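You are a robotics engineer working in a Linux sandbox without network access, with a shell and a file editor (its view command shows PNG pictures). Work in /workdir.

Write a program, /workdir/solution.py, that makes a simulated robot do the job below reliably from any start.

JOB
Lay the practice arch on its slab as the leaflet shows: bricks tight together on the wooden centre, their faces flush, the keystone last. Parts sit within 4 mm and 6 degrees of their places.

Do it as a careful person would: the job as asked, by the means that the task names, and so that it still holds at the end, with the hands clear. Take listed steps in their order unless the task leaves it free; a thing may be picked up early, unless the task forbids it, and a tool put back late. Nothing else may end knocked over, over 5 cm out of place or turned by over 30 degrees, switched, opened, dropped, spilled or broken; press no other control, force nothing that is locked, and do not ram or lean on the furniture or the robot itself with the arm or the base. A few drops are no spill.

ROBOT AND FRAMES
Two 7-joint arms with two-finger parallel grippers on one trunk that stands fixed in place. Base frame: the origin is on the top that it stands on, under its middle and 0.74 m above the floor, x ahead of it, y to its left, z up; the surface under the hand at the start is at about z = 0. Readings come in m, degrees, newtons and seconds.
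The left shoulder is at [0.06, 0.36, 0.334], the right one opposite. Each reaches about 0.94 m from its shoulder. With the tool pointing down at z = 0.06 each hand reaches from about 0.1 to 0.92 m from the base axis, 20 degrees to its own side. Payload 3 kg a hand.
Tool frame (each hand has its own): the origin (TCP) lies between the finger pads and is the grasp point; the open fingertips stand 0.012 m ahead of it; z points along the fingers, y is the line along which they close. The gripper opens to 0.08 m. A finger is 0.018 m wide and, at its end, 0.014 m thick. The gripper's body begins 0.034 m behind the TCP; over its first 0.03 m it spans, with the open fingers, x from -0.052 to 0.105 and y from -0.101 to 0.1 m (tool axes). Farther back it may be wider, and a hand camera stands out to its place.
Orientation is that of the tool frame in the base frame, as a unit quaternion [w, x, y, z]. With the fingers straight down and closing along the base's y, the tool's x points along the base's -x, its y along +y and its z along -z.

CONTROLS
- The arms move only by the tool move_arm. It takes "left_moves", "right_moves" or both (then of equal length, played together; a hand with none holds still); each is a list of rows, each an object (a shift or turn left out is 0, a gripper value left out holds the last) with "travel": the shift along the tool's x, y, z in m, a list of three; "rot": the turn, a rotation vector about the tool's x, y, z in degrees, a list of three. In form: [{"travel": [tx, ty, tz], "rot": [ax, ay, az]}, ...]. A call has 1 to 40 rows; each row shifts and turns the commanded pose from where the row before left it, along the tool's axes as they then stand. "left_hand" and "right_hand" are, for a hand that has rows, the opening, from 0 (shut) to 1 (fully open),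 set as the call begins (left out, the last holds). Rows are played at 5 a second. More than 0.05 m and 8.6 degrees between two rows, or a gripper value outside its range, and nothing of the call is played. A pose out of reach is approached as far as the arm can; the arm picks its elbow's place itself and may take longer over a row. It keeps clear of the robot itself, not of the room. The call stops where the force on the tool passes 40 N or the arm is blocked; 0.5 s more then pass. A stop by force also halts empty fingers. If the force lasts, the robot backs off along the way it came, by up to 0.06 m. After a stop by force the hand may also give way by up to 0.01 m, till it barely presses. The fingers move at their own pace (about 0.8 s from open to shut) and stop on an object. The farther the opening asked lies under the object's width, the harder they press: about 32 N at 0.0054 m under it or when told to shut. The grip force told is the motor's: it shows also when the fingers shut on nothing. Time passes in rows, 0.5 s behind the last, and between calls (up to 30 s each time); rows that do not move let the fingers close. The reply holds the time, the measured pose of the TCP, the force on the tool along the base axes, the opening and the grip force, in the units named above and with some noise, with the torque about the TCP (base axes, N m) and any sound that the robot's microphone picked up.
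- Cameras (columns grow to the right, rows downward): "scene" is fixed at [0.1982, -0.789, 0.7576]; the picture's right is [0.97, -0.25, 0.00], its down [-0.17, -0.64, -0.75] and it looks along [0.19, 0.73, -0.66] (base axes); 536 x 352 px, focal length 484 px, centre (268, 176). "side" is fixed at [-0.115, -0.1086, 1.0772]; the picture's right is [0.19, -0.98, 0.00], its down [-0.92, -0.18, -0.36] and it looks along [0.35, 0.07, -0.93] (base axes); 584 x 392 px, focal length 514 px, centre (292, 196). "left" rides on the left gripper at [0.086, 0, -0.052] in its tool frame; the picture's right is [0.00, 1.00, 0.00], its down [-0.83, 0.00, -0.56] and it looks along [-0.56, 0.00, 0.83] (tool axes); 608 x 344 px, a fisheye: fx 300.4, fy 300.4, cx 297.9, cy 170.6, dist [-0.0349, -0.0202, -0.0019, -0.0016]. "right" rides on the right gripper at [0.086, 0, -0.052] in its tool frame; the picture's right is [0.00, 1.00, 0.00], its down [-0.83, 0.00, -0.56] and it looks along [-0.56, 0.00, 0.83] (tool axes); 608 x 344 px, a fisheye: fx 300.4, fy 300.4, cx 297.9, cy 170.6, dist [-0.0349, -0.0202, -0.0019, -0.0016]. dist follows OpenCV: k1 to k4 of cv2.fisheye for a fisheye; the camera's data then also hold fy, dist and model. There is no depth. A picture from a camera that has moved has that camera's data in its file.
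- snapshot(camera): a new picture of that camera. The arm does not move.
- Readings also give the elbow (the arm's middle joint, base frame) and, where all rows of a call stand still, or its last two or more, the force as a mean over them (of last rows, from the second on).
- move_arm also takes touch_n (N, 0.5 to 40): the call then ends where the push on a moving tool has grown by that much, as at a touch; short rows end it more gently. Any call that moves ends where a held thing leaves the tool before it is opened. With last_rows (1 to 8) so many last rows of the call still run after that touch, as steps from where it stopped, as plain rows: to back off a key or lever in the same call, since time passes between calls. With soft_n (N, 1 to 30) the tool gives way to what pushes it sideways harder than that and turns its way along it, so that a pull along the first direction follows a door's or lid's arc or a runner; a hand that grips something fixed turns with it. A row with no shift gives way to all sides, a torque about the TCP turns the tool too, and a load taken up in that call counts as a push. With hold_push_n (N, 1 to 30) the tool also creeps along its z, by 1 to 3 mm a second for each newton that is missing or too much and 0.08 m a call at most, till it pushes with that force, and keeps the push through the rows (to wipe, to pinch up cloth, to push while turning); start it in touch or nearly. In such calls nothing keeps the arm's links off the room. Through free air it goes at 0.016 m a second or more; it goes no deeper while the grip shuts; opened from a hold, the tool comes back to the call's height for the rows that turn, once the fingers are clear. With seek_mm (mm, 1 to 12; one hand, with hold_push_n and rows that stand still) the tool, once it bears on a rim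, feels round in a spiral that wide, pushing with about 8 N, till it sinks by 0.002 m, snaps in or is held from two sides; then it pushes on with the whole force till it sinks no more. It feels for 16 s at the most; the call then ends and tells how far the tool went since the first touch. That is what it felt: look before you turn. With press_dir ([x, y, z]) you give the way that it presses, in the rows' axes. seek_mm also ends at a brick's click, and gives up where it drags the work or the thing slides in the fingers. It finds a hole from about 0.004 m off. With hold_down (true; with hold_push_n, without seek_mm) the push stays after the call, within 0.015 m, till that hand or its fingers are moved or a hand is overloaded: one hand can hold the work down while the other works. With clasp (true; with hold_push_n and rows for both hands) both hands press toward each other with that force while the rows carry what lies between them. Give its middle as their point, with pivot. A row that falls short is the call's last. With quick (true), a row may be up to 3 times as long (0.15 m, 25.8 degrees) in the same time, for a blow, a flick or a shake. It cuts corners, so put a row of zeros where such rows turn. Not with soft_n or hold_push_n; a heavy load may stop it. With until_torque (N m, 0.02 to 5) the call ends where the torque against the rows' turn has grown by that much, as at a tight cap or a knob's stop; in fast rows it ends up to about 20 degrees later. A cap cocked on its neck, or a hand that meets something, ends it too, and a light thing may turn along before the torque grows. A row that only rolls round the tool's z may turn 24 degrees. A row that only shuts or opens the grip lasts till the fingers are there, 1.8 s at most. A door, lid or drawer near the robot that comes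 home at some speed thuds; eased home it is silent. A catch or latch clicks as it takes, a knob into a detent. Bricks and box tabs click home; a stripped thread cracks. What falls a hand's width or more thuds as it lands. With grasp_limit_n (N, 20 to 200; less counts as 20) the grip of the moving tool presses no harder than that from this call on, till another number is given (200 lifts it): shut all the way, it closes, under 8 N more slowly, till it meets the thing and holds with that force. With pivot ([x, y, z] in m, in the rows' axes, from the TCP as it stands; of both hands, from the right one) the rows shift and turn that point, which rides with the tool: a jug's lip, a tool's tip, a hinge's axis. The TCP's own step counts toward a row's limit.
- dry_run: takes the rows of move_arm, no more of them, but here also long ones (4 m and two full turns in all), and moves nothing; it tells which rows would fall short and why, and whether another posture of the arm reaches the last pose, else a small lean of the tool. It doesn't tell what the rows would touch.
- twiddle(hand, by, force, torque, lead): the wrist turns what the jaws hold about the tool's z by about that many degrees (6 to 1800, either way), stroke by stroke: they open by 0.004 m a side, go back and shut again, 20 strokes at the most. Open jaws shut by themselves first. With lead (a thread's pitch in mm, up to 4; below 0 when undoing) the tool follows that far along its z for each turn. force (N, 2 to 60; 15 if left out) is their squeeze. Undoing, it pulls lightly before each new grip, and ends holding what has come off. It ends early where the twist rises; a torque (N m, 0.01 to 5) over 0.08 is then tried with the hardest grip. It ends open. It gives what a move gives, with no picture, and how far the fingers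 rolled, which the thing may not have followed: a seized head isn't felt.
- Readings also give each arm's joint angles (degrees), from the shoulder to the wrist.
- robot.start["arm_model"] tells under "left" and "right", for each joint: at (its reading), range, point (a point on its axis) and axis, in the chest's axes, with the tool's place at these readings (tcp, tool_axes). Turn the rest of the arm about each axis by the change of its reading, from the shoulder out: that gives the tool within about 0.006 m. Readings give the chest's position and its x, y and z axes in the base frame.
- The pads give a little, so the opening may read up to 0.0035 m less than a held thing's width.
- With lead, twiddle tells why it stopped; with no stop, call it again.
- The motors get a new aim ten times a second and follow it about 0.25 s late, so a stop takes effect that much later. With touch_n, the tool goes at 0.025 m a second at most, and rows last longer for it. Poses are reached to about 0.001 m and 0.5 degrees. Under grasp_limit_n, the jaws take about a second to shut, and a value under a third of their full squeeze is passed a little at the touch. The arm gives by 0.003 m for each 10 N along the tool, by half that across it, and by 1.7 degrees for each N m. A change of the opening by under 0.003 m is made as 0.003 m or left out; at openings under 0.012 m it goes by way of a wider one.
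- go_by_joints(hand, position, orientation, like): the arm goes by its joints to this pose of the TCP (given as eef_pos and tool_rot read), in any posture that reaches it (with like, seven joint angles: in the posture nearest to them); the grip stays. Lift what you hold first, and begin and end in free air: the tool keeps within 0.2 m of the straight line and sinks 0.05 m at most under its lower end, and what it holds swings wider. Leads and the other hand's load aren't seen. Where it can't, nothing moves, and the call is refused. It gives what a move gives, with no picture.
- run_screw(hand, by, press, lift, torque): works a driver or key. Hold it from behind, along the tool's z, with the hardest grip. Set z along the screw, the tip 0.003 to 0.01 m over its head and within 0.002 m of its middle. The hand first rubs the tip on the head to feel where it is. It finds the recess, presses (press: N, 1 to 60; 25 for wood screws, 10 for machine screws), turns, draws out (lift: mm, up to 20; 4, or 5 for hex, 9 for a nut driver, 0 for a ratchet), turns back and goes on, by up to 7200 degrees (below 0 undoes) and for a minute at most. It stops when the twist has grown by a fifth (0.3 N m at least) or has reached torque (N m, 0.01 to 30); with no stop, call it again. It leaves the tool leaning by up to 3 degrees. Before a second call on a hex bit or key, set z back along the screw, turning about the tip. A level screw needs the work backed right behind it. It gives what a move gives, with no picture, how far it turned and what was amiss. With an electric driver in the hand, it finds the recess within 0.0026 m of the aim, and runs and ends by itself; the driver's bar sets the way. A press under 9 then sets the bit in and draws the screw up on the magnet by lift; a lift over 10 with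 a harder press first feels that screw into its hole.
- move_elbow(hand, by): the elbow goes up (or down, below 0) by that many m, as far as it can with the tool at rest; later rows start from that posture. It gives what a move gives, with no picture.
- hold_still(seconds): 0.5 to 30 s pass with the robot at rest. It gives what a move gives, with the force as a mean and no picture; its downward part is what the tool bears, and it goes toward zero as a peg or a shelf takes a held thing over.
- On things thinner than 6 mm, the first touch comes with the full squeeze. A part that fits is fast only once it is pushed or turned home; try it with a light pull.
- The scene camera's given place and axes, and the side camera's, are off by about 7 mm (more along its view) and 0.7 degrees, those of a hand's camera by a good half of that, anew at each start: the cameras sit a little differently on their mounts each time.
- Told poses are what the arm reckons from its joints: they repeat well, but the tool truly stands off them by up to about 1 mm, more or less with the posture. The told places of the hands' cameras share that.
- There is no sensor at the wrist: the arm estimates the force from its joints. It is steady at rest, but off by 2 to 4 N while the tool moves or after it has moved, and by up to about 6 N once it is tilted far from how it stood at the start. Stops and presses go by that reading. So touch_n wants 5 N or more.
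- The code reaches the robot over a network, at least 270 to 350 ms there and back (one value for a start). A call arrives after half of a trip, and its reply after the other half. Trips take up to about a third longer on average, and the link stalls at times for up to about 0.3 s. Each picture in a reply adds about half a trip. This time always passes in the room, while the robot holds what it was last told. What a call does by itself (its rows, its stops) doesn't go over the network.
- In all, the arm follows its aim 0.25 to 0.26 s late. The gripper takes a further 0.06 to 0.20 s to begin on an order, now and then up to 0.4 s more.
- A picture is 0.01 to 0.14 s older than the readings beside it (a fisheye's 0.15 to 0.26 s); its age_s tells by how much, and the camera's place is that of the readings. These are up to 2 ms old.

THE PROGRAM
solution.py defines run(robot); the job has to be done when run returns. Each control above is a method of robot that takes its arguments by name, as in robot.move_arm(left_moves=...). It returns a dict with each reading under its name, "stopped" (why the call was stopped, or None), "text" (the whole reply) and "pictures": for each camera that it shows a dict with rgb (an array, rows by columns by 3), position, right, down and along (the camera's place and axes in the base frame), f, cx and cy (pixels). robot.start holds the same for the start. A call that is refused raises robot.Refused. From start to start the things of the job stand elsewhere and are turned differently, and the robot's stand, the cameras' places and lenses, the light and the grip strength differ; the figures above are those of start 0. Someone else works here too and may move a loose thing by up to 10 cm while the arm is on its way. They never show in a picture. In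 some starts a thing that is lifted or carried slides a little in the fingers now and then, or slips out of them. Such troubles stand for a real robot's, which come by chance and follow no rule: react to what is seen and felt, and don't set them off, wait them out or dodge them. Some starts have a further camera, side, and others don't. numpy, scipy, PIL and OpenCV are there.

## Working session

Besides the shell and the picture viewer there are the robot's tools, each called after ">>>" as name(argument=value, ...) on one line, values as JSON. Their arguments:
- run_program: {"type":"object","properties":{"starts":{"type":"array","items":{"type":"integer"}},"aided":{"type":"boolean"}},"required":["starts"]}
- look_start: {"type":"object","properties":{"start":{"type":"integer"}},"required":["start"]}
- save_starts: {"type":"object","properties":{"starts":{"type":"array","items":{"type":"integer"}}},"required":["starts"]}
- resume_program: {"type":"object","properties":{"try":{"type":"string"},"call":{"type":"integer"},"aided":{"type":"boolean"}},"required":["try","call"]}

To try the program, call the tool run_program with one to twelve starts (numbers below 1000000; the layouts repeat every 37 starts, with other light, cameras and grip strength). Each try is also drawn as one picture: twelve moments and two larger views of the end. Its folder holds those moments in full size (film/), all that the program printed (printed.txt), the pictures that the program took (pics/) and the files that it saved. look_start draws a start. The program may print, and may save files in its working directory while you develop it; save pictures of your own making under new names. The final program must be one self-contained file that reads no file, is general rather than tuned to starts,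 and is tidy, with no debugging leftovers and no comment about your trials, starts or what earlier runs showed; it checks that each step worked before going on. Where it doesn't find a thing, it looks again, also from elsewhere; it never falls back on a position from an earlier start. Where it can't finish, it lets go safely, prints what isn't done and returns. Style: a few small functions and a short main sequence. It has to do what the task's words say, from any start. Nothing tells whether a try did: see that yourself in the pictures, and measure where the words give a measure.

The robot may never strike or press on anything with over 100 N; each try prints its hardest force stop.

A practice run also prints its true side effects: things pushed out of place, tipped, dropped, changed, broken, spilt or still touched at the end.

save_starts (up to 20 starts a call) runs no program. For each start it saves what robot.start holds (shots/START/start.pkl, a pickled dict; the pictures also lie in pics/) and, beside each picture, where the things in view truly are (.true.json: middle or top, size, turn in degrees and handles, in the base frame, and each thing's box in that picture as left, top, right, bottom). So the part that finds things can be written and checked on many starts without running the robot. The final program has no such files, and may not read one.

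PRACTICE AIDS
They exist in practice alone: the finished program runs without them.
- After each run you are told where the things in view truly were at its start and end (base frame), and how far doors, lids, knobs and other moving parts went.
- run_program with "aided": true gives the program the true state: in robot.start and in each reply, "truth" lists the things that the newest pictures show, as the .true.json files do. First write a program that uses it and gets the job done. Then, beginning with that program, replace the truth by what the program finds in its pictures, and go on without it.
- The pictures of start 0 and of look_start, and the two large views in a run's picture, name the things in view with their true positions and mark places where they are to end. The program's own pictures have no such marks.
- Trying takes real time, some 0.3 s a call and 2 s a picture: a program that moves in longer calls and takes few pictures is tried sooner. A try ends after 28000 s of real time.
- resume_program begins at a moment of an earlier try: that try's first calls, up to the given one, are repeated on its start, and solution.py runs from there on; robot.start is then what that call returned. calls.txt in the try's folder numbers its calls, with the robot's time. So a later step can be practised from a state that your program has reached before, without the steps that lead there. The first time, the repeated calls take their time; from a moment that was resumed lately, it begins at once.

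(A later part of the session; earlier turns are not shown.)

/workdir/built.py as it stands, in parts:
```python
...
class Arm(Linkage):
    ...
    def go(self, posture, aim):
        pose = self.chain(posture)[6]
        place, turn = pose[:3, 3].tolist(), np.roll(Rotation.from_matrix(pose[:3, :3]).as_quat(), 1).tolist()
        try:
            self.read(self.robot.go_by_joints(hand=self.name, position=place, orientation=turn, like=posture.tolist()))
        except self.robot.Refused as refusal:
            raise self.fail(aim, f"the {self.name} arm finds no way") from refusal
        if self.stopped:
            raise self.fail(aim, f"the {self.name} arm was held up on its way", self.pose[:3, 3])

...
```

```bash
cd /workdir && export OMP_NUM_THREADS=1; cat v/o1.txt | tail -2; (timeout 1500 python t9.py $(seq 10 23) > v/o2.txt 2>&1 &) ; (timeout 1500 python t9.py $(seq 24 36) > v/o3.txt 2>&1 &) ; sleep 240; cat v/o1.txt v/o2.txt v/o3.txt
```

```text
5 8 cL4s8 pR16s15 sL19s25
13 6 pR13 sR13 bR12t56 bR6t40 bR13
2 39 pR9s8 [pL16s8t41 y r0>0] sR20s15t35 [kR14s15 x r0>0]
17 13 cR4s8 pL8 [sR19s25 y r0>0] bR11s15
20 15 cL3s8 pR11 [pR7s8 y r0>0] pR20s8 [sR11s8t41 y r0>0] bL8s15
5 8 cL4s8 pR16s15 sL19s25
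13 6 pR13 sR13 bR12t56 bR6t40 bR13
10 8 pL9 sL8s15 bR10s15
11 11 cR4s8 pL8 pR9
12 12 pR16s15 sR12s15
13 6 pR13 sR13 bR12t56 bR6t40 bR13
14 9 sR7s15 bL20s15t35
15 7 
16 21 [pR18s25 y r0>0] pR12 sR11s15 bR5s8 bR11s15 kL6s8
17 12 cR4s8 pL8 [sR19s25 y r0>0] bR11s15
18 11 cL7s8 pL9 pR14s15 sR7s8
19 12 pL8 bR11s8
20 14 cL3s8 pR11 [pR7s8 y r0>0] pR20s8 [sR11s8t41 y r0>0] bL8s15
21 9 pR10 pL16s8
22 13 cR8s15 pL14s8 [pR10 y r0>0] sR15s8 bR8s8
23 25 [cR11t50 y r0>0] cR13 pR10 bR16s15t35 [bL5 x r0>0] bR13s8
24 7 
25 10 cL11s8 pL9s8 pR14s8 bR8t40 bL12s15 kL9s15
26 11 bR6s8 bL8
27 36 cL7s8 pR11 bR17s15t40 bL13s15 [bL5 x r0>0] kR8t40
28 7 pL9s8
29 12 pL12s8 pL19s15 [bR2 x r0>0]
30 10 cR3s8 bL4s8
31 15 pR8 bL5s15 bL20s22
32 9 cL5s8 pR8 kL8s15
33 11 cL6s8 pR8 bL8s8 bR18s15
34 8 cL7s8 pL16s15
35 13 cR6s8 pL9s8 pR14s15 [bR2 x r0>0] kL6s8
36 14 pL8 bR6s8 bL14s15
```

>>> run_program(starts=[1,13,28,2,5,17,20,23], aided=true)

```text
start 1: the program ran to its end; ended at 1538 s after 814 calls; force stops 0; side effects: none; picture: runs/017_start1/film.png
truly, at the start (base frame, m): arch slab middle [0.364, -0.049, 0.045], turned -88.0 degrees; arch centre middle [0.468, -0.005, 0.034], turned -88.0 degrees; pier brick middle [0.487, 0.291, 0.017], turned 108.0 degrees; skewback middle [0.131, 0.026, 0.019], turned -22.0 degrees; pier brick middle [0.566, -0.304, 0.017], turned -126.0 degrees; skewback middle [0.453, -0.284, 0.019], turned 26.0 degrees; arch brick middle [0.215, 0.135, 0.028], turned 71.0 degrees; arch brick middle [0.344, 0.197, 0.028], turned 81.0 degrees; arch brick middle [0.221, 0.215, 0.028], turned 5.0 degrees; arch brick middle [0.222, -0.074, 0.028], turned -26.0 degrees; arch brick middle [0.24, 0.065, 0.028], turned -175.0 degrees; arch brick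 middle [0.122, -0.155, 0.028], turned 50.0 degrees; keystone middle [0.221, -0.233, 0.036], turned 4.0 degrees; leaflet middle [0.631, -0.027, 0.133], turned -92.0 degrees; filling collar middle [0.377, 0.41, 0.01], turned 0.0 degrees
truly, at the end (base frame, m): arch slab middle [0.364, -0.049, 0.045], turned -88.0 degrees; arch centre middle [0.364, -0.05, 0.061], turned -87.0 degrees; pier brick middle [0.358, 0.073, 0.044], turned 92.0 degrees; skewback middle [0.368, -0.17, 0.08], turned -88.0 degrees; pier brick middle [0.369, -0.17, 0.044], turned -88.0 degrees; skewback middle [0.359, 0.072, 0.08], turned 92.0 degrees; arch brick middle [0.364, -0.081, 0.118], turned -88.0 degrees; arch brick middle [0.36, 0.04, 0.09], turned -88.0 degrees; arch brick middle [0.363, -0.018, 0.118], turned -88.0 degrees; arch brick middle [0.368, -0.138, 0.091], turned 92.0 degrees; arch brick middle [0.361, 0.013, 0.107], turned -88.0 degrees; arch brick middle [0.366, -0.111, 0.108], turned 92.0 degrees; keystone middle [0.364, -0.049, 0.13], turned 92.0 degrees; mould plate middle [0.352, 0.715, 0.049], turned -90.0 degrees; mould wall middle [0.459, 0.84, 0.025], turned -88.0 degrees; mould wall middle [0.467, 0.59, 0.025], turned 92.0 degrees
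Not laid: brick +2
6 troubles: the pier did not go home; the left arm finds no way; the pier does not sit right; the brick has slipped from the fingers; the right arm finds no way

start 13: the program ran to its end; ended at 1426 s after 756 calls; force stops 0; side effects: none; picture: runs/017_start13/film.png
truly, at the start (base frame, m): arch slab middle [0.22, 0.109, 0.045], turned -1.0 degrees; arch centre middle [0.485, -0.066, 0.034], turned -81.0 degrees; pier brick middle [0.503, 0.263, 0.017], turned -180.0 degrees; skewback middle [0.459, 0.158, 0.019], turned 96.0 degrees; pier brick middle [0.505, -0.34, 0.017], turned 136.0 degrees; skewback middle [0.327, -0.022, 0.019], turned 23.0 degrees; arch brick middle [0.255, -0.121, 0.028], turned -172.0 degrees; arch brick middle [0.24, 0.302, 0.028], turned 83.0 degrees; arch brick middle [0.371, 0.265, 0.028], turned -161.0 degrees; arch brick middle [0.102, -0.159, 0.028], turned 161.0 degrees; arch brick middle [0.231, -0.408, 0.028], turned 116.0 degrees; arch brick middle [0.262, -0.272, 0.028], turned 40.0 degrees; keystone middle [0.409, -0.197, 0.036], turned -142.0 degrees; leaflet middle [0.647, -0.021, 0.133], turned -89.0 degrees; filling collar middle [0.377, 0.41, 0.01], turned 0.0 degrees
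truly, at the end (base frame, m): arch slab middle [0.22, 0.109, 0.045], turned -1.0 degrees; arch centre middle [0.219, 0.109, 0.061], turned -1.0 degrees; skewback middle [0.34, 0.106, 0.08], turned -2.0 degrees; pier brick middle [0.342, 0.106, 0.044], turned -2.0 degrees; skewback middle [0.098, 0.112, 0.08], turned 179.0 degrees; arch brick middle [0.157, 0.111, 0.107], turned 179.0 degrees; arch brick middle [0.187, 0.109, 0.118], turned 179.0 degrees; arch brick middle [0.309, 0.106, 0.09], turned 178.0 degrees; arch brick middle [0.25, 0.107, 0.119], turned -2.0 degrees; arch brick middle [0.13, 0.11, 0.09], turned 179.0 degrees; arch brick middle [0.282, 0.107, 0.107], turned -2.0 degrees; keystone middle [0.409, -0.197, 0.036], turned -142.0 degrees; mould plate middle [0.352, 0.715, 0.049], turned -90.0 degrees; mould wall middle [0.459, 0.84, 0.025], turned -88.0 degrees; mould wall middle [0.467, 0.59, 0.025], turned 92.0 degrees; leaflet middle [0.641, 0.715, 0.133], turned -90.0 degrees
Not laid: brick -3, brick -2, keystone +0
7 troubles: the hand did not get to the centre; the left arm finds no way; the right arm finds no way; the hand did not get to the brick

start 28: the program ran to its end; ended at 943 s after 525 calls; force stops 0; side effects: none; picture: runs/017_start28/film.png
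truly, at the start (base frame, m): arch slab middle [0.342, -0.034, 0.045], turned -86.0 degrees; arch centre middle [0.459, -0.014, 0.034], turned -89.0 degrees; pier brick middle [0.387, 0.265, 0.017], turned -130.0 degrees; skewback middle [0.269, 0.235, 0.019], turned -171.0 degrees; pier brick middle [0.533, -0.29, 0.017], turned -107.0 degrees; skewback middle [0.377, -0.33, 0.019], turned -96.0 degrees; arch brick middle [0.129, -0.007, 0.028], turned 73.0 degrees; arch brick middle [0.172, 0.059, 0.028], turned 9.0 degrees; arch brick middle [0.293, 0.33, 0.028], turned -52.0 degrees; arch brick middle [0.193, -0.169, 0.028], turned 57.0 degrees; arch brick middle [0.198, -0.077, 0.028], turned 118.0 degrees; arch brick middle [0.544, -0.185, 0.028], turned -110.0 degrees; keystone middle [0.233, -0.332, 0.036], turned 17.0 degrees; leaflet middle [0.637, 0.075, 0.133], turned -93.0 degrees
truly, at the end (base frame, m): arch slab middle [0.342, -0.034, 0.045], turned -86.0 degrees; arch centre middle [0.342, -0.036, 0.061], turned -86.0 degrees; pier brick middle [0.335, 0.087, 0.044], turned 93.0 degrees; skewback middle [0.335, 0.087, 0.08], turned 93.0 degrees; pier brick middle [0.35, -0.155, 0.044], turned -86.0 degrees; skewback middle [0.35, -0.156, 0.08], turned -86.0 degrees; arch brick middle [0.129, -0.007, 0.028], turned 73.0 degrees; arch brick middle [0.347, -0.125, 0.091], turned 94.0 degrees; arch brick middle [0.335, 0.054, 0.089], turned -87.0 degrees; arch brick middle [0.193, -0.169, 0.028], turned 57.0 degrees; arch brick middle [0.423, -0.066, 0.029], turned -5.0 degrees; arch brick middle [0.209, 0.308, 0.028], turned 4.0 degrees; keystone middle [0.233, -0.332, 0.036], turned 17.0 degrees; mould plate middle [0.352, 0.715, 0.049], turned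 -90.0 degrees; mould wall middle [0.459, 0.84, 0.025], turned -88.0 degrees; leaflet middle [0.641, 0.715, 0.133], turned -90.0 degrees
CRASH RuntimeError('dev abort: loop or time')
8 troubles: the skewback has slipped from the fingers; the brick does not sit right; the brick did not go home; the brick has slipped from the fingers

start 2: the program ran to its end; ended at 429 s after 225 calls; force stops 0; side effects: none; picture: runs/017_start2/film.png
truly, at the start (base frame, m): arch slab middle [0.352, -0.032, 0.045], turned -91.0 degrees; arch centre middle [0.465, -0.028, 0.034], turned -83.0 degrees; pier brick middle [0.421, 0.258, 0.017], turned -49.0 degrees; skewback middle [0.188, 0.274, 0.019], turned 51.0 degrees; pier brick middle [0.143, -0.218, 0.017], turned 157.0 degrees; skewback middle [0.475, -0.201, 0.019], turned 26.0 degrees; arch brick middle [0.336, 0.21, 0.028], turned -15.0 degrees; arch brick middle [0.45, 0.155, 0.028], turned -9.0 degrees; arch brick middle [0.208, 0.023, 0.028], turned 110.0 degrees; arch brick middle [0.214, -0.072, 0.028], turned 51.0 degrees; arch brick middle [0.382, -0.445, 0.028], turned -64.0 degrees; arch brick middle [0.31, -0.364, 0.028], turned 105.0 degrees; keystone middle [0.659, -0.205, 0.036], turned -59.0 degrees; leaflet middle [0.63, 0.083, 0.133], turned -90.0 degrees; filling collar middle [0.377, 0.41, 0.01], turned 0.0 degrees; wing nut middle [0.372, 0.505, 0.012], turned -10.0 degrees
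truly, at the end (base frame, m): arch slab middle [0.352, -0.032, 0.045], turned -91.0 degrees; arch centre middle [0.352, -0.031, 0.061], turned -91.0 degrees; pier brick middle [0.351, -0.153, 0.044], turned -91.0 degrees; skewback middle [0.188, 0.274, 0.019], turned 51.0 degrees; pier brick middle [0.143, -0.218, 0.017], turned 157.0 degrees; skewback middle [0.475, -0.201, 0.019], turned 26.0 degrees; arch brick middle [0.336, 0.21, 0.028], turned -15.0 degrees; arch brick middle [0.45, 0.155, 0.028], turned -9.0 degrees; arch brick middle [0.208, 0.023, 0.028], turned 110.0 degrees; arch brick middle [0.214, -0.072, 0.028], turned 51.0 degrees; arch brick middle [0.382, -0.445, 0.028], turned -64.0 degrees; arch brick middle [0.31, -0.364, 0.028], turned 105.0 degrees; keystone middle [0.659, -0.205, 0.036], turned -59.0 degrees
CRASH RuntimeError('dev abort: the hand did not get to the pier')
5 troubles: the hand did not get to the pier

start 5: the program ran to its end; ended at 790 s after 397 calls; force stops 0; side effects: none; picture: runs/017_start5/film.png
truly, at the start (base frame, m): arch slab middle [0.344, -0.052, 0.045], turned -90.0 degrees; arch centre middle [0.464, -0.036, 0.034], turned -98.0 degrees; pier brick middle [0.401, 0.205, 0.017], turned 147.0 degrees; skewback middle [0.077, 0.188, 0.019], turned -37.0 degrees; pier brick middle [0.459, -0.348, 0.017], turned -90.0 degrees; skewback middle [0.215, -0.407, 0.019], turned 67.0 degrees; arch brick middle [0.201, 0.127, 0.028], turned 151.0 degrees; arch brick middle [0.173, -0.099, 0.028], turned -17.0 degrees; arch brick middle [0.268, 0.266, 0.028], turned 170.0 degrees; arch brick middle [0.364, -0.373, 0.028], turned 82.0 degrees; arch brick middle [0.243, -0.124, 0.028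], turned 179.0 degrees; arch brick middle [0.202, -0.23, 0.028], turned 178.0 degrees; keystone middle [0.269, -0.277, 0.036], turned -162.0 degrees; leaflet middle [0.621, -0.087, 0.133], turned -87.0 degrees
truly, at the end (base frame, m): arch slab middle [0.344, -0.052, 0.045], turned -90.0 degrees; arch centre middle [0.344, -0.051, 0.061], turned -90.0 degrees; pier brick middle [0.346, -0.174, 0.044], turned -89.0 degrees; skewback middle [0.343, 0.07, 0.08], turned 90.0 degrees; pier brick middle [0.344, 0.069, 0.044], turned 92.0 degrees; skewback middle [0.215, -0.407, 0.019], turned 67.0 degrees; arch brick middle [0.201, 0.127, 0.028], turned 151.0 degrees; arch brick middle [0.173, -0.099, 0.028], turned -17.0 degrees; arch brick middle [0.268, 0.266, 0.028], turned 170.0 degrees; arch brick middle [0.364, -0.373, 0.028], turned 82.0 degrees; arch brick middle [0.243, -0.124, 0.028], turned 179.0 degrees; arch brick middle [0.202, -0.23, 0.028], turned 178.0 degrees; keystone middle [0.434, -0.301, 0.036], turned -179.0 degrees
CRASH RuntimeError('dev abort: the hand did not get to the skewback')
9 troubles: the hand did not get to the pier; the left arm finds no way; the hand did not get to the skewback

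start 17: the program ran to its end; ended at 1507 s after 784 calls; force stops 0; side effects: none; picture: runs/017_start17/film.png
truly, at the start (base frame, m): arch slab middle [0.318, 0.022, 0.045], turned 90.0 degrees; arch centre middle [0.423, 0.075, 0.034], turned -84.0 degrees; pier brick middle [0.54, 0.382, 0.017], turned -14.0 degrees; skewback middle [0.207, 0.326, 0.019], turned -96.0 degrees; pier brick middle [0.179, -0.048, 0.017], turned 104.0 degrees; skewback middle [0.305, -0.265, 0.019], turned 73.0 degrees; arch brick middle [0.052, 0.126, 0.028], turned 114.0 degrees; arch brick middle [0.28, 0.253, 0.028], turned -47.0 degrees; arch brick middle [0.426, 0.315, 0.028], turned 66.0 degrees; arch brick middle [0.162, 0.078, 0.028], turned -110.0 degrees; arch brick middle [0.387, -0.226, 0.028], turned 62.0 degrees; arch brick middle [0.205, -0.235, 0.028], turned -29.0 degrees; keystone middle [0.197, -0.161, 0.036], turned 15.0 degrees; leaflet middle [0.573, 0.032, 0.133], turned -90.0 degrees; filling collar middle [0.327, 0.51, 0.01], turned 0.0 degrees; wing nut middle [0.322, 0.605, 0.012], turned -10.0 degrees
truly, at the end (base frame, m): arch slab middle [0.318, 0.022, 0.045], turned 90.0 degrees; arch centre middle [0.317, 0.023, 0.061], turned -89.0 degrees; pier brick middle [0.318, -0.099, 0.044], turned -90.0 degrees; skewback middle [0.316, 0.144, 0.08], turned 90.0 degrees; pier brick middle [0.317, 0.144, 0.044], turned 90.0 degrees; skewback middle [0.318, -0.098, 0.08], turned -90.0 degrees; arch brick middle [0.319, 0.055, 0.118], turned -90.0 degrees; arch brick middle [0.317, 0.085, 0.107], turned 90.0 degrees; arch brick middle [0.318, 0.112, 0.09], turned -90.0 degrees; arch brick middle [0.318, -0.009, 0.118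], turned -90.0 degrees; arch brick middle [0.318, -0.067, 0.09], turned -90.0 degrees; arch brick middle [0.317, -0.04, 0.107], turned 90.0 degrees; keystone middle [0.318, 0.023, 0.13], turned -90.0 degrees; mould wall middle [0.417, 0.69, 0.025], turned 91.0 degrees; mould plate middle [0.302, 0.815, 0.049], turned -90.0 degrees; leaflet middle [0.591, 0.815, 0.133], turned -90.0 degrees
The arch is laid.
7 troubles: the brick has slipped from the fingers; the right arm finds no way

start 20: the program ran to its end; ended at 929 s after 520 calls; force stops 0; side effects: arch brick4 is still touched; picture: runs/017_start20/film.png
truly, at the start (base frame, m): arch slab middle [0.347, -0.188, 0.045], turned -91.0 degrees; arch centre middle [0.463, -0.196, 0.034], turned -79.0 degrees; pier brick middle [0.163, 0.084, 0.017], turned -18.0 degrees; skewback middle [0.461, 0.076, 0.019], turned -59.0 degrees; pier brick middle [0.448, -0.372, 0.017], turned -91.0 degrees; skewback middle [0.148, -0.492, 0.019], turned 177.0 degrees; arch brick middle [0.164, -0.17, 0.028], turned -28.0 degrees; arch brick middle [0.152, -0.04, 0.028], turned -108.0 degrees; arch brick middle [0.279, 0.043, 0.028], turned 60.0 degrees; arch brick middle [0.395, -0.577, 0.028], turned -10.0 degrees; arch brick middle [0.231, -0.372, 0.028], turned -45.0 degrees; arch brick middle [0.536, -0.536, 0.028], turned 107.0 degrees; keystone middle [0.22, -0.268, 0.036], turned -179.0 degrees; leaflet middle [0.618, -0.198, 0.133], turned -90.0 degrees; filling collar middle [0.377, 0.21, 0.01], turned 0.0 degrees
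truly, at the end (base frame, m): arch slab middle [0.347, -0.188, 0.045], turned -91.0 degrees; arch centre middle [0.347, -0.187, 0.061], turned -91.0 degrees; pier brick middle [0.349, -0.066, 0.044], turned 89.0 degrees; skewback middle [0.344, -0.309, 0.08], turned -92.0 degrees; pier brick middle [0.345, -0.309, 0.044], turned -92.0 degrees; skewback middle [0.349, -0.067, 0.08], turned 89.0 degrees; arch brick middle [0.345, -0.25, 0.107], turned -92.0 degrees; arch brick middle [0.344, -0.277, 0.09], turned 88.0 degrees; arch brick middle [0.346, -0.22, 0.118], turned 88.0 degrees; arch brick middle [0.348, -0.126, 0.108], turned 89.0 degrees; arch brick middle [0.23, -0.371, 0.077], turned -45.0 degrees; arch brick middle [0.349, -0.099, 0.091], turned 89.0 degrees; keystone middle [0.22, -0.268, 0.036], turned -179.0 degrees; leaflet middle [0.618, -0.198, 0.133], turned -90.0 degrees
CRASH RuntimeError('dev abort: the left arm finds no way')
9 troubles: the right arm finds no way; the skewback did not go home; the left arm finds no way

start 23: the program ran to its end; ended at 143 s after 84 calls; force stops 5, the hardest at 43 N; side effects: none; picture: runs/017_start23/film.png
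truly, at the start (base frame, m): arch slab middle [0.362, -0.525, 0.045], turned -90.0 degrees; arch centre middle [0.18, -0.524, 0.034], turned 47.0 degrees; pier brick middle [0.445, -0.287, 0.017], turned -163.0 degrees; skewback middle [0.228, -0.187, 0.019], turned -151.0 degrees; pier brick middle [0.139, -0.837, 0.017], turned 98.0 degrees; skewback middle [0.473, -0.857, 0.019], turned 164.0 degrees; arch brick middle [0.475, -0.447, 0.028], turned -98.0 degrees; arch brick middle [0.237, -0.4, 0.028], turned -81.0 degrees; arch brick middle [0.396, -0.202, 0.028], turned -7.0 degrees; arch brick middle [0.486, -0.723, 0.028], turned 69.0 degrees; arch brick middle [0.164, -0.66, 0.028], turned 178.0 degrees; arch brick middle [0.408, -0.76, 0.028], turned -173.0 degrees; keystone middle [0.242, -0.706, 0.036], turned -148.0 degrees; mould wall middle [0.467, 0.09, 0.025], turned 92.0 degrees; leaflet middle [0.641, 0.215, 0.133], turned -90.0 degrees; wing nut middle [0.372, 0.005, 0.012], turned -10.0 degrees
truly, at the end (base frame, m): arch slab middle [0.362, -0.525, 0.045], turned -90.0 degrees; arch centre middle [0.18, -0.524, 0.034], turned 47.0 degrees; pier brick middle [0.445, -0.287, 0.017], turned -163.0 degrees; skewback middle [0.228, -0.187, 0.019], turned -151.0 degrees; pier brick middle [0.139, -0.837, 0.017], turned 98.0 degrees; skewback middle [0.473, -0.857, 0.019], turned 164.0 degrees; arch brick middle [0.475, -0.447, 0.028], turned -98.0 degrees; arch brick middle [0.237, -0.4, 0.028], turned -81.0 degrees; arch brick middle [0.396, -0.202, 0.028], turned -7.0 degrees; arch brick middle [0.486, -0.723, 0.028], turned 69.0 degrees; arch brick middle [0.164, -0.66, 0.028], turned 178.0 degrees; arch brick middle [0.408, -0.76,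 0.028], turned -173.0 degrees; keystone middle [0.242, -0.706, 0.036], turned -148.0 degrees; cell cover middle [0.464, 0.515, 0.02], turned -93.0 degrees; cell cover middle [0.372, 0.518, 0.02], turned -89.0 degrees; leaflet middle [0.632, -0.527, 0.133], turned -91.0 degrees
CRASH RuntimeError('dev abort: the left arm was held up on its way')
5 troubles: the left arm was held up on its way
```

```bash
cd /workdir; for s in 23 2 5 20; do echo "=== $s"; sh lg.sh 017_start$s 0 70 150 | grep -v "found \[\] missing before \[\]" | sed 's/it found no way there; nothing moved//; s/go_by_joints//; s/ x AXIS/ /; s/(the readings are from after the stop)//'; done
```

```text
=== 23
c2 v-1 PLAN none
c24 v4 STOP left stopped (left hand): the force on the tool passed its limit at 40 N [3.1, -5.8, -0.6] w 0.08 []
c24 v4 TROUBLE the left arm was held up on its way
c24 v4 PLAN none
c45 v9 STOP left stopped (left hand): the force on the tool passed its limit at 40 N [-1.7, -4.8, 1.5] w 0.08 []
c45 v9 TROUBLE the left arm was held up on its way
c45 v9 PLAN none
c64 v14 STOP left stopped (left hand): the force on the tool passed its limit at 40 N [1.2, -8.0, 2.6] w 0.08 []
c64 v14 TROUBLE the left arm was held up on its way
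c64 v14 PLAN none
c65 v14 STOP left stopped (left hand): the force on the tool passed its limit at 40 N [-1.4, -2.3, 0.0] w 0.08 [
c65 v14 TROUBLE the left arm was held up on its way
c65 v14 PLAN none
c83 v19 NOTE posture [ 84 0 -49 115 6 83 19] [105 -1 -70 115 5 83 19]
c84 v19 STOP left stopped (left hand): the force on the tool passed its limit at 43 N [1.7, -6.7, 1.3] w 0.08 []
c84 v19 TROUBLE the left arm was held up on its way
c84 v19 CRASH Traceback (most recent call last):
c84 v19 real 145 cpu 3
=== 2
c2 v-1 PLAN none
c40 v9 PLAN right centre [.465 -.028 0] -> [.351 -.031 .027] centre 0 .6 [0 0 50] [0 8] y rest 0 skew 0
c70 v16 PLAN right pier [.421 .258 0] -> [.349 -.152 .027] pier 1 9.1 [4 0 31] [0 16] y rest 0 skew 8
c84 v19 refit pier (0.4 -0.2 -0.5 | 7.3 0.3 1.7) rating 0.71 n1 [0.66 0.78] [62. 82.] z 50.8
c102 v23 PLAN left pier [.143 -.217 0] -> [.498 -.321 0] None 16.1 [-21 -0 25] [0 40] y rest 0 skew 8
c118 v25 TROUBLE the hand did not get to the pier
c134 v28 PLAN right pier [.142 -.217 .001] -> [.498 -.321 0] None 16.9 [-21 -0 25] [0 50] y rest 0 skew 0
c143 v30 TROUBLE the hand did not get to the pier
c155 v33 PLAN left pier [.142 -.217 .001] -> [.148 -.221 0] None 15.2 [-21 -0 25] [0 30] y rest 0 skew 15
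c167 v35 TROUBLE the hand did not get to the pier
c182 v38 PLAN left pier [.142 -.217 .001] -> [.198 -.271 0] None 18.5 [-21 -0 25] [0 30] y rest 0 skew 8
c196 v40 TROUBLE the hand did not get to the pier
c211 v43 RELEASED centre (0.9 -0.9 2.4 | 1.7 -0.1 0.3)
c211 v43 PLAN left pier [.142 -.217 .001] -> [.198 -.271 0] None 19.2 [-21 -0 25] [0 30] y rest 0 skew 15
c225 v45 TROUBLE the hand did not get to the pier
c225 v45 CRASH Traceback (most recent call last):
c225 v45 real 531 cpu 47
=== 5
c2 v-1 PLAN none
c41 v9 PLAN left centre [.464 -.035 0] -> [.344 -.052 .027] centre 0 3.4 [0 0 50] [0 0] y rest 0 skew 8
c73 v16 PLAN right pier [.46 -.348 0] -> [.345 -.171 .028] pier 1 7.2 [4 0 31] [0 16] y rest 0 skew 0
c88 v18 refit pier (0.0 0.0 0.2 | -0.0 -0.0 -0.0) rating 0.42 n1 [0.4 0.45] [116. 190.] z 0.7
c89 v18 TROUBLE the hand did not get to the pier
c101 v21 refit pier (-1.2 3.4 -0.1 | -0.0 0.0 2.4) rating 0.10 n1 [0.09 0.1 ] [208. 342.] z 0.6
c101 v21 found [(pier, ([ 0.425, -0.393, 0.017]), ([0., 0., 1.]))] missing before [pier]
c101 v21 PLAN right pier [.425 -.393 0] -> [.343 .071 .028] pier -1 16.4 [4 0 31] [0 0] y rest 0 skew 15
c114 v24 refit pier (0.1 0.8 0.5 | -0.3 1.5 -3.8) rating 0.52 n12 [0.53 0.54] [46. 79.] z 52.0
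c132 v28 PLAN right pier [.401 .205 0] -> [.345 -.172 .028] pier 1 16.8 [4 0 31] [0 16] y rest 0 skew 15
c144 v31 refit pier (0.2 -1.8 -0.4 | -8.6 1.6 -2.8) rating 0.65 n1 [0.65 0.67] [62. 86.] z 49.9
c153 v33 refit pier (0.2 0.7 -2.4 | 4.8 0.1 1.4) rating 0.60 n12 [0.55 0.66] [62. 88.] z 102.8
c161 v35 PLAN right skewback [.077 .188 0] -> [.342 .07 .061] skewback -1 3.9 [22 0 33] [0 -0] y rest 0 skew 0
c186 v39 NOTE posture [ 17 3 40 142 -16 48 -68] [ 32 2 25 142 -16 47 -69]
c198 v42 PLAN left skewback [.216 -.406 .001] -> [.346 -.173 .062] skewback 1 17.9 [22 0 33] [0 -16] y rest 0 skew 25
c209 v42 NOTE refused   [ 88 44 -15 89 32 39 96]
c209 v42 TROUBLE the left arm finds no way
c209 v42 PLAN left skewback [.216 -.406 .001] -> [.346 -.173 .062] skewback 1 19.7 [22 0 33] [0 -24] y rest 0 skew 8
c214 v43 TROUBLE the hand did not get to the skewback
c233 v46 PLAN left skewback [.216 -.406 .001] -> [.233 -.401 0] None 19.5 [17 -0 33] [0 -10] y rest 0 skew 25
c240 v46 NOTE refused   [ 69 46 9 82 0 44 -63]
c240 v46 TROUBLE the left arm finds no way
c240 v46 PLAN left keystone [.269 -.276 .001] -> [.433 -.301 0] None 1.1 [-0 -0 53] [0 -0] y rest 0 skew 0
c262 v51 PLAN left skewback [.216 -.406 .001] -> [.346 -.173 .062] skewback 1 17.5 [22 0 33] [0 -32] y rest 0 skew 15
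c270 v53 TROUBLE the hand did not get to the skewback
c288 v56 PLAN left skewback [.216 -.406 .001] -> [.346 -.173 .062] skewback 1 17.6 [22 0 33] [0 -24] y rest 0 skew 15
c304 v58 TROUBLE the hand did not get to the skewback
c323 v61 PLAN left skewback [.216 -.406 .001] -> [.346 -.173 .062] skewback 1 18.0 [22 0 33] [0 -24] y rest 0 skew 8
c335 v62 TROUBLE the hand did not get to the skewback
c353 v65 PLAN left skewback [.216 -.406 .001] -> [.233 -.401 0] None 18.5 [25 -0 33] [0 -10] y rest 0 skew 15
c364 v66 TROUBLE the hand did not get to the skewback
c383 v69 PLAN left skewback [.216 -.406 .001] -> [.346 -.173 .062] skewback 1 23.6 [10 0 33] [0 -24] y rest 0 skew 22
c397 v71 TROUBLE the hand did not get to the skewback
c397 v71 CRASH Traceback (most recent call last):
c397 v71 real 1079 cpu 154
=== 20
c2 v-1 PLAN none
c41 v9 PLAN left centre [.461 -.196 0] -> [.345 -.188 .027] centre 0 3.5 [0 0 50] [0 -0] y rest 0 skew 8
c73 v16 PLAN right pier [.161 .084 0] -> [.35 -.068 .026] pier 1 11.0 [4 0 31] [0 8] y rest 0 skew 0
c76 v16 NOTE posture [ 43 -2 -35 120 -6 56 -35] [ 28 -2 -20 120 -6 56 -36]
c87 v17 refit pier (2.6 -1.6 -0.1 | -0.0 -0.0 0.4) rating 0.80 n1 [0.88 0.78] [ 70. 105.] z -0.1
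c118 v23 PLAN right pier [.446 -.372 0] -> [.456 -.452 0] None 6.7 [19 -0 25] [0 -20] y rest 0 skew 8
c143 v28 PLAN right pier [.457 -.452 0] -> [.345 -.312 .027] pier -1 17.1 [4 0 31] [0 16] y rest 0 skew 15
c159 v31 refit pier (2.5 -1.9 0.5 | -0.8 0.3 3.3) rating 0.84 n1 [0.89 0.84] [62. 82.] z 50.5
c180 v35 PLAN left skewback [.459 .075 0] -> [.343 -.31 .061] skewback -1 .0 [10 0 26] [0 0] y rest 0 skew 0
c212 v42 PLAN right skewback [.146 -.492 0] -> [.256 -.502 0] None 11.1 [1 -0 33] [0 40] y rest 0 skew 8
c221 v43 refit skewback (-1.9 -2.3 -0.6 | 0.0 -0.0 -0.2) rating 0.86 n1 [0.84 0.93] [70. 62.] z -0.6
c229 v45 refit skewback (0.7 -1.3 -0.5 | 5.4 -0.2 4.8) rating 0.79 n1 [0.76 0.85] [62. 72.] z 50.0
c230 v45 NOTE refused   [ 81 83 -131 161 8 109 -84]
c230 v45 TROUBLE the right arm finds no way
c230 v45 PLAN right skewback [.146 -.487 .05] -> [.256 -.502 0] None 1.7 [0 3 33] [-7 39] y rest 6 skew 0
c231 v45 NOTE refused   [ 81 83 -131 161 8 109 -84]
c231 v45 TROUBLE the right arm finds no way
c231 v45 PLAN right skewback [.146 -.487 .05] -> [.306 -.452 0] None 1.8 [0 3 33] [-7 39] y rest 6 skew 0
c232 v45 NOTE refused   [ 81 83 -131 161 8 109 -84]
c232 v45 TROUBLE the right arm finds no way
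c232 v45 PLAN right skewback [.146 -.487 .05] -> [.206 -.502 0] None 1.8 [0 3 33] [-7 39] y rest 6 skew 0
c242 v47 PLAN right skewback [.206 -.503 -0] -> [.351 -.067 .059] skewback 1 12.5 [10 0 26] [0 32] y rest 0 skew 0
c275 v53 NOTE short skewback [ 0.9 1.1 26.3]
c276 v53 NOTE short skewback [ 0.8 1.3 26.3]
c277 v53 NOTE short skewback [ 0.9 1.3 26.4]
c278 v53 SEATED skewback (0.9 1.6 26.4 | -0.2 0.0 0.3)
c279 v53 TROUBLE the skewback did not go home
c291 v56 PLAN right skewback [.382 -.246 .237] -> [.348 -.066 .062] skewback 1 7.0 [10 2 26] [0 32] y rest 6 skew 0
c306 v59 NOTE short skewback [ 0.6 1.1 26.7]
c307 v59 NOTE short skewback [ 0.7 0.6 26.3]
c312 v60 PLAN right brick [.533 -.536 0] -> [.348 -.117 .069] brick 3 1.2 [0 0 40] [0 8] y rest 0 skew 0
c335 v64 NOTE posture [ 97 2 -44 131 -17 74 -27] [ 83 2 -29 131 -17 74 -26]
c346 v67 PLAN left brick [.151 -.041 .002] -> [.343 -.261 .069] brick -3 3.6 [0 0 40] [0 -24] y rest 0 skew 0
c373 v71 refit slab (0.3 -2.9 -2.0 | -0.0 0.0 -0.1) rating 0.82 n1 [0.7 0.88] [ 23. 105.] z -1.8
c387 v74 PLAN right brick [.393 -.576 0] -> [.348 -.139 .08] brick 2 1.2 [0 0 40] [0 -8] y rest 0 skew 0
c420 v81 PLAN left brick [.162 -.172 .001] -> [.344 -.24 .083] brick -2 1.6 [0 0 40] [0 -8] y rest 0 skew 0
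c443 v85 refit slab (1.3 -2.7 -2.0 | -0.0 0.0 -0.2) rating 0.75 n1 [0.68 0.79] [ 25. 118.] z -1.5
c456 v88 PLAN right brick [.278 .044 -0] -> [.346 -.214 .089] brick -1 4.1 [0 0 40] [0 -32] y rest 0 skew 0
c492 v95 PLAN left brick [.229 -.373 .001] -> [.346 -.162 .091] brick 1 7.8 [0 0 40] [0 8] y rest 0 skew 15
c502 v95 NOTE refused   [ 73 60 5 53 0 75 -133]
c502 v95 TROUBLE the left arm finds no way
c502 v95 PLAN left brick [.229 -.373 .001] -> [.156 -.152 0] None 5.8 [0 -8 45] [-20 -0] x rest 0 skew 0
c517 v98 NOTE refused   [ 69 47 8 83 18 42 105]
c517 v98 TROUBLE the left arm finds no way
c517 v98 PLAN left brick [.23 -.37 .048] -> [.156 -.152 0] None .8 [0 -9 45] [-20 0] x rest 4 skew 0
c518 v98 NOTE refused   [ 69 47 8 83 18 42 105]
c518 v98 TROUBLE the left arm finds no way
c518 v98 PLAN left brick [.23 -.37 .048] -> [.206 -.152 0] None .9 [0 -9 45] [-20 0] x rest 4 skew 0
c519 v98 NOTE refused   [ 69 47 8 83 18 42 105]
c519 v98 TROUBLE the left arm finds no way
c519 v98 PLAN left brick [.23 -.37 .048] -> [.206 -.102 0] None .9 [0 -9 45] [-20 0] x rest 4 skew 0
c520 v98 NOTE refused   [ 69 47 8 83 18 42 105]
c520 v98 TROUBLE the left arm finds no way
c520 v98 CRASH Traceback (most recent call last):
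c520 v98 real 1383 cpu 74
```

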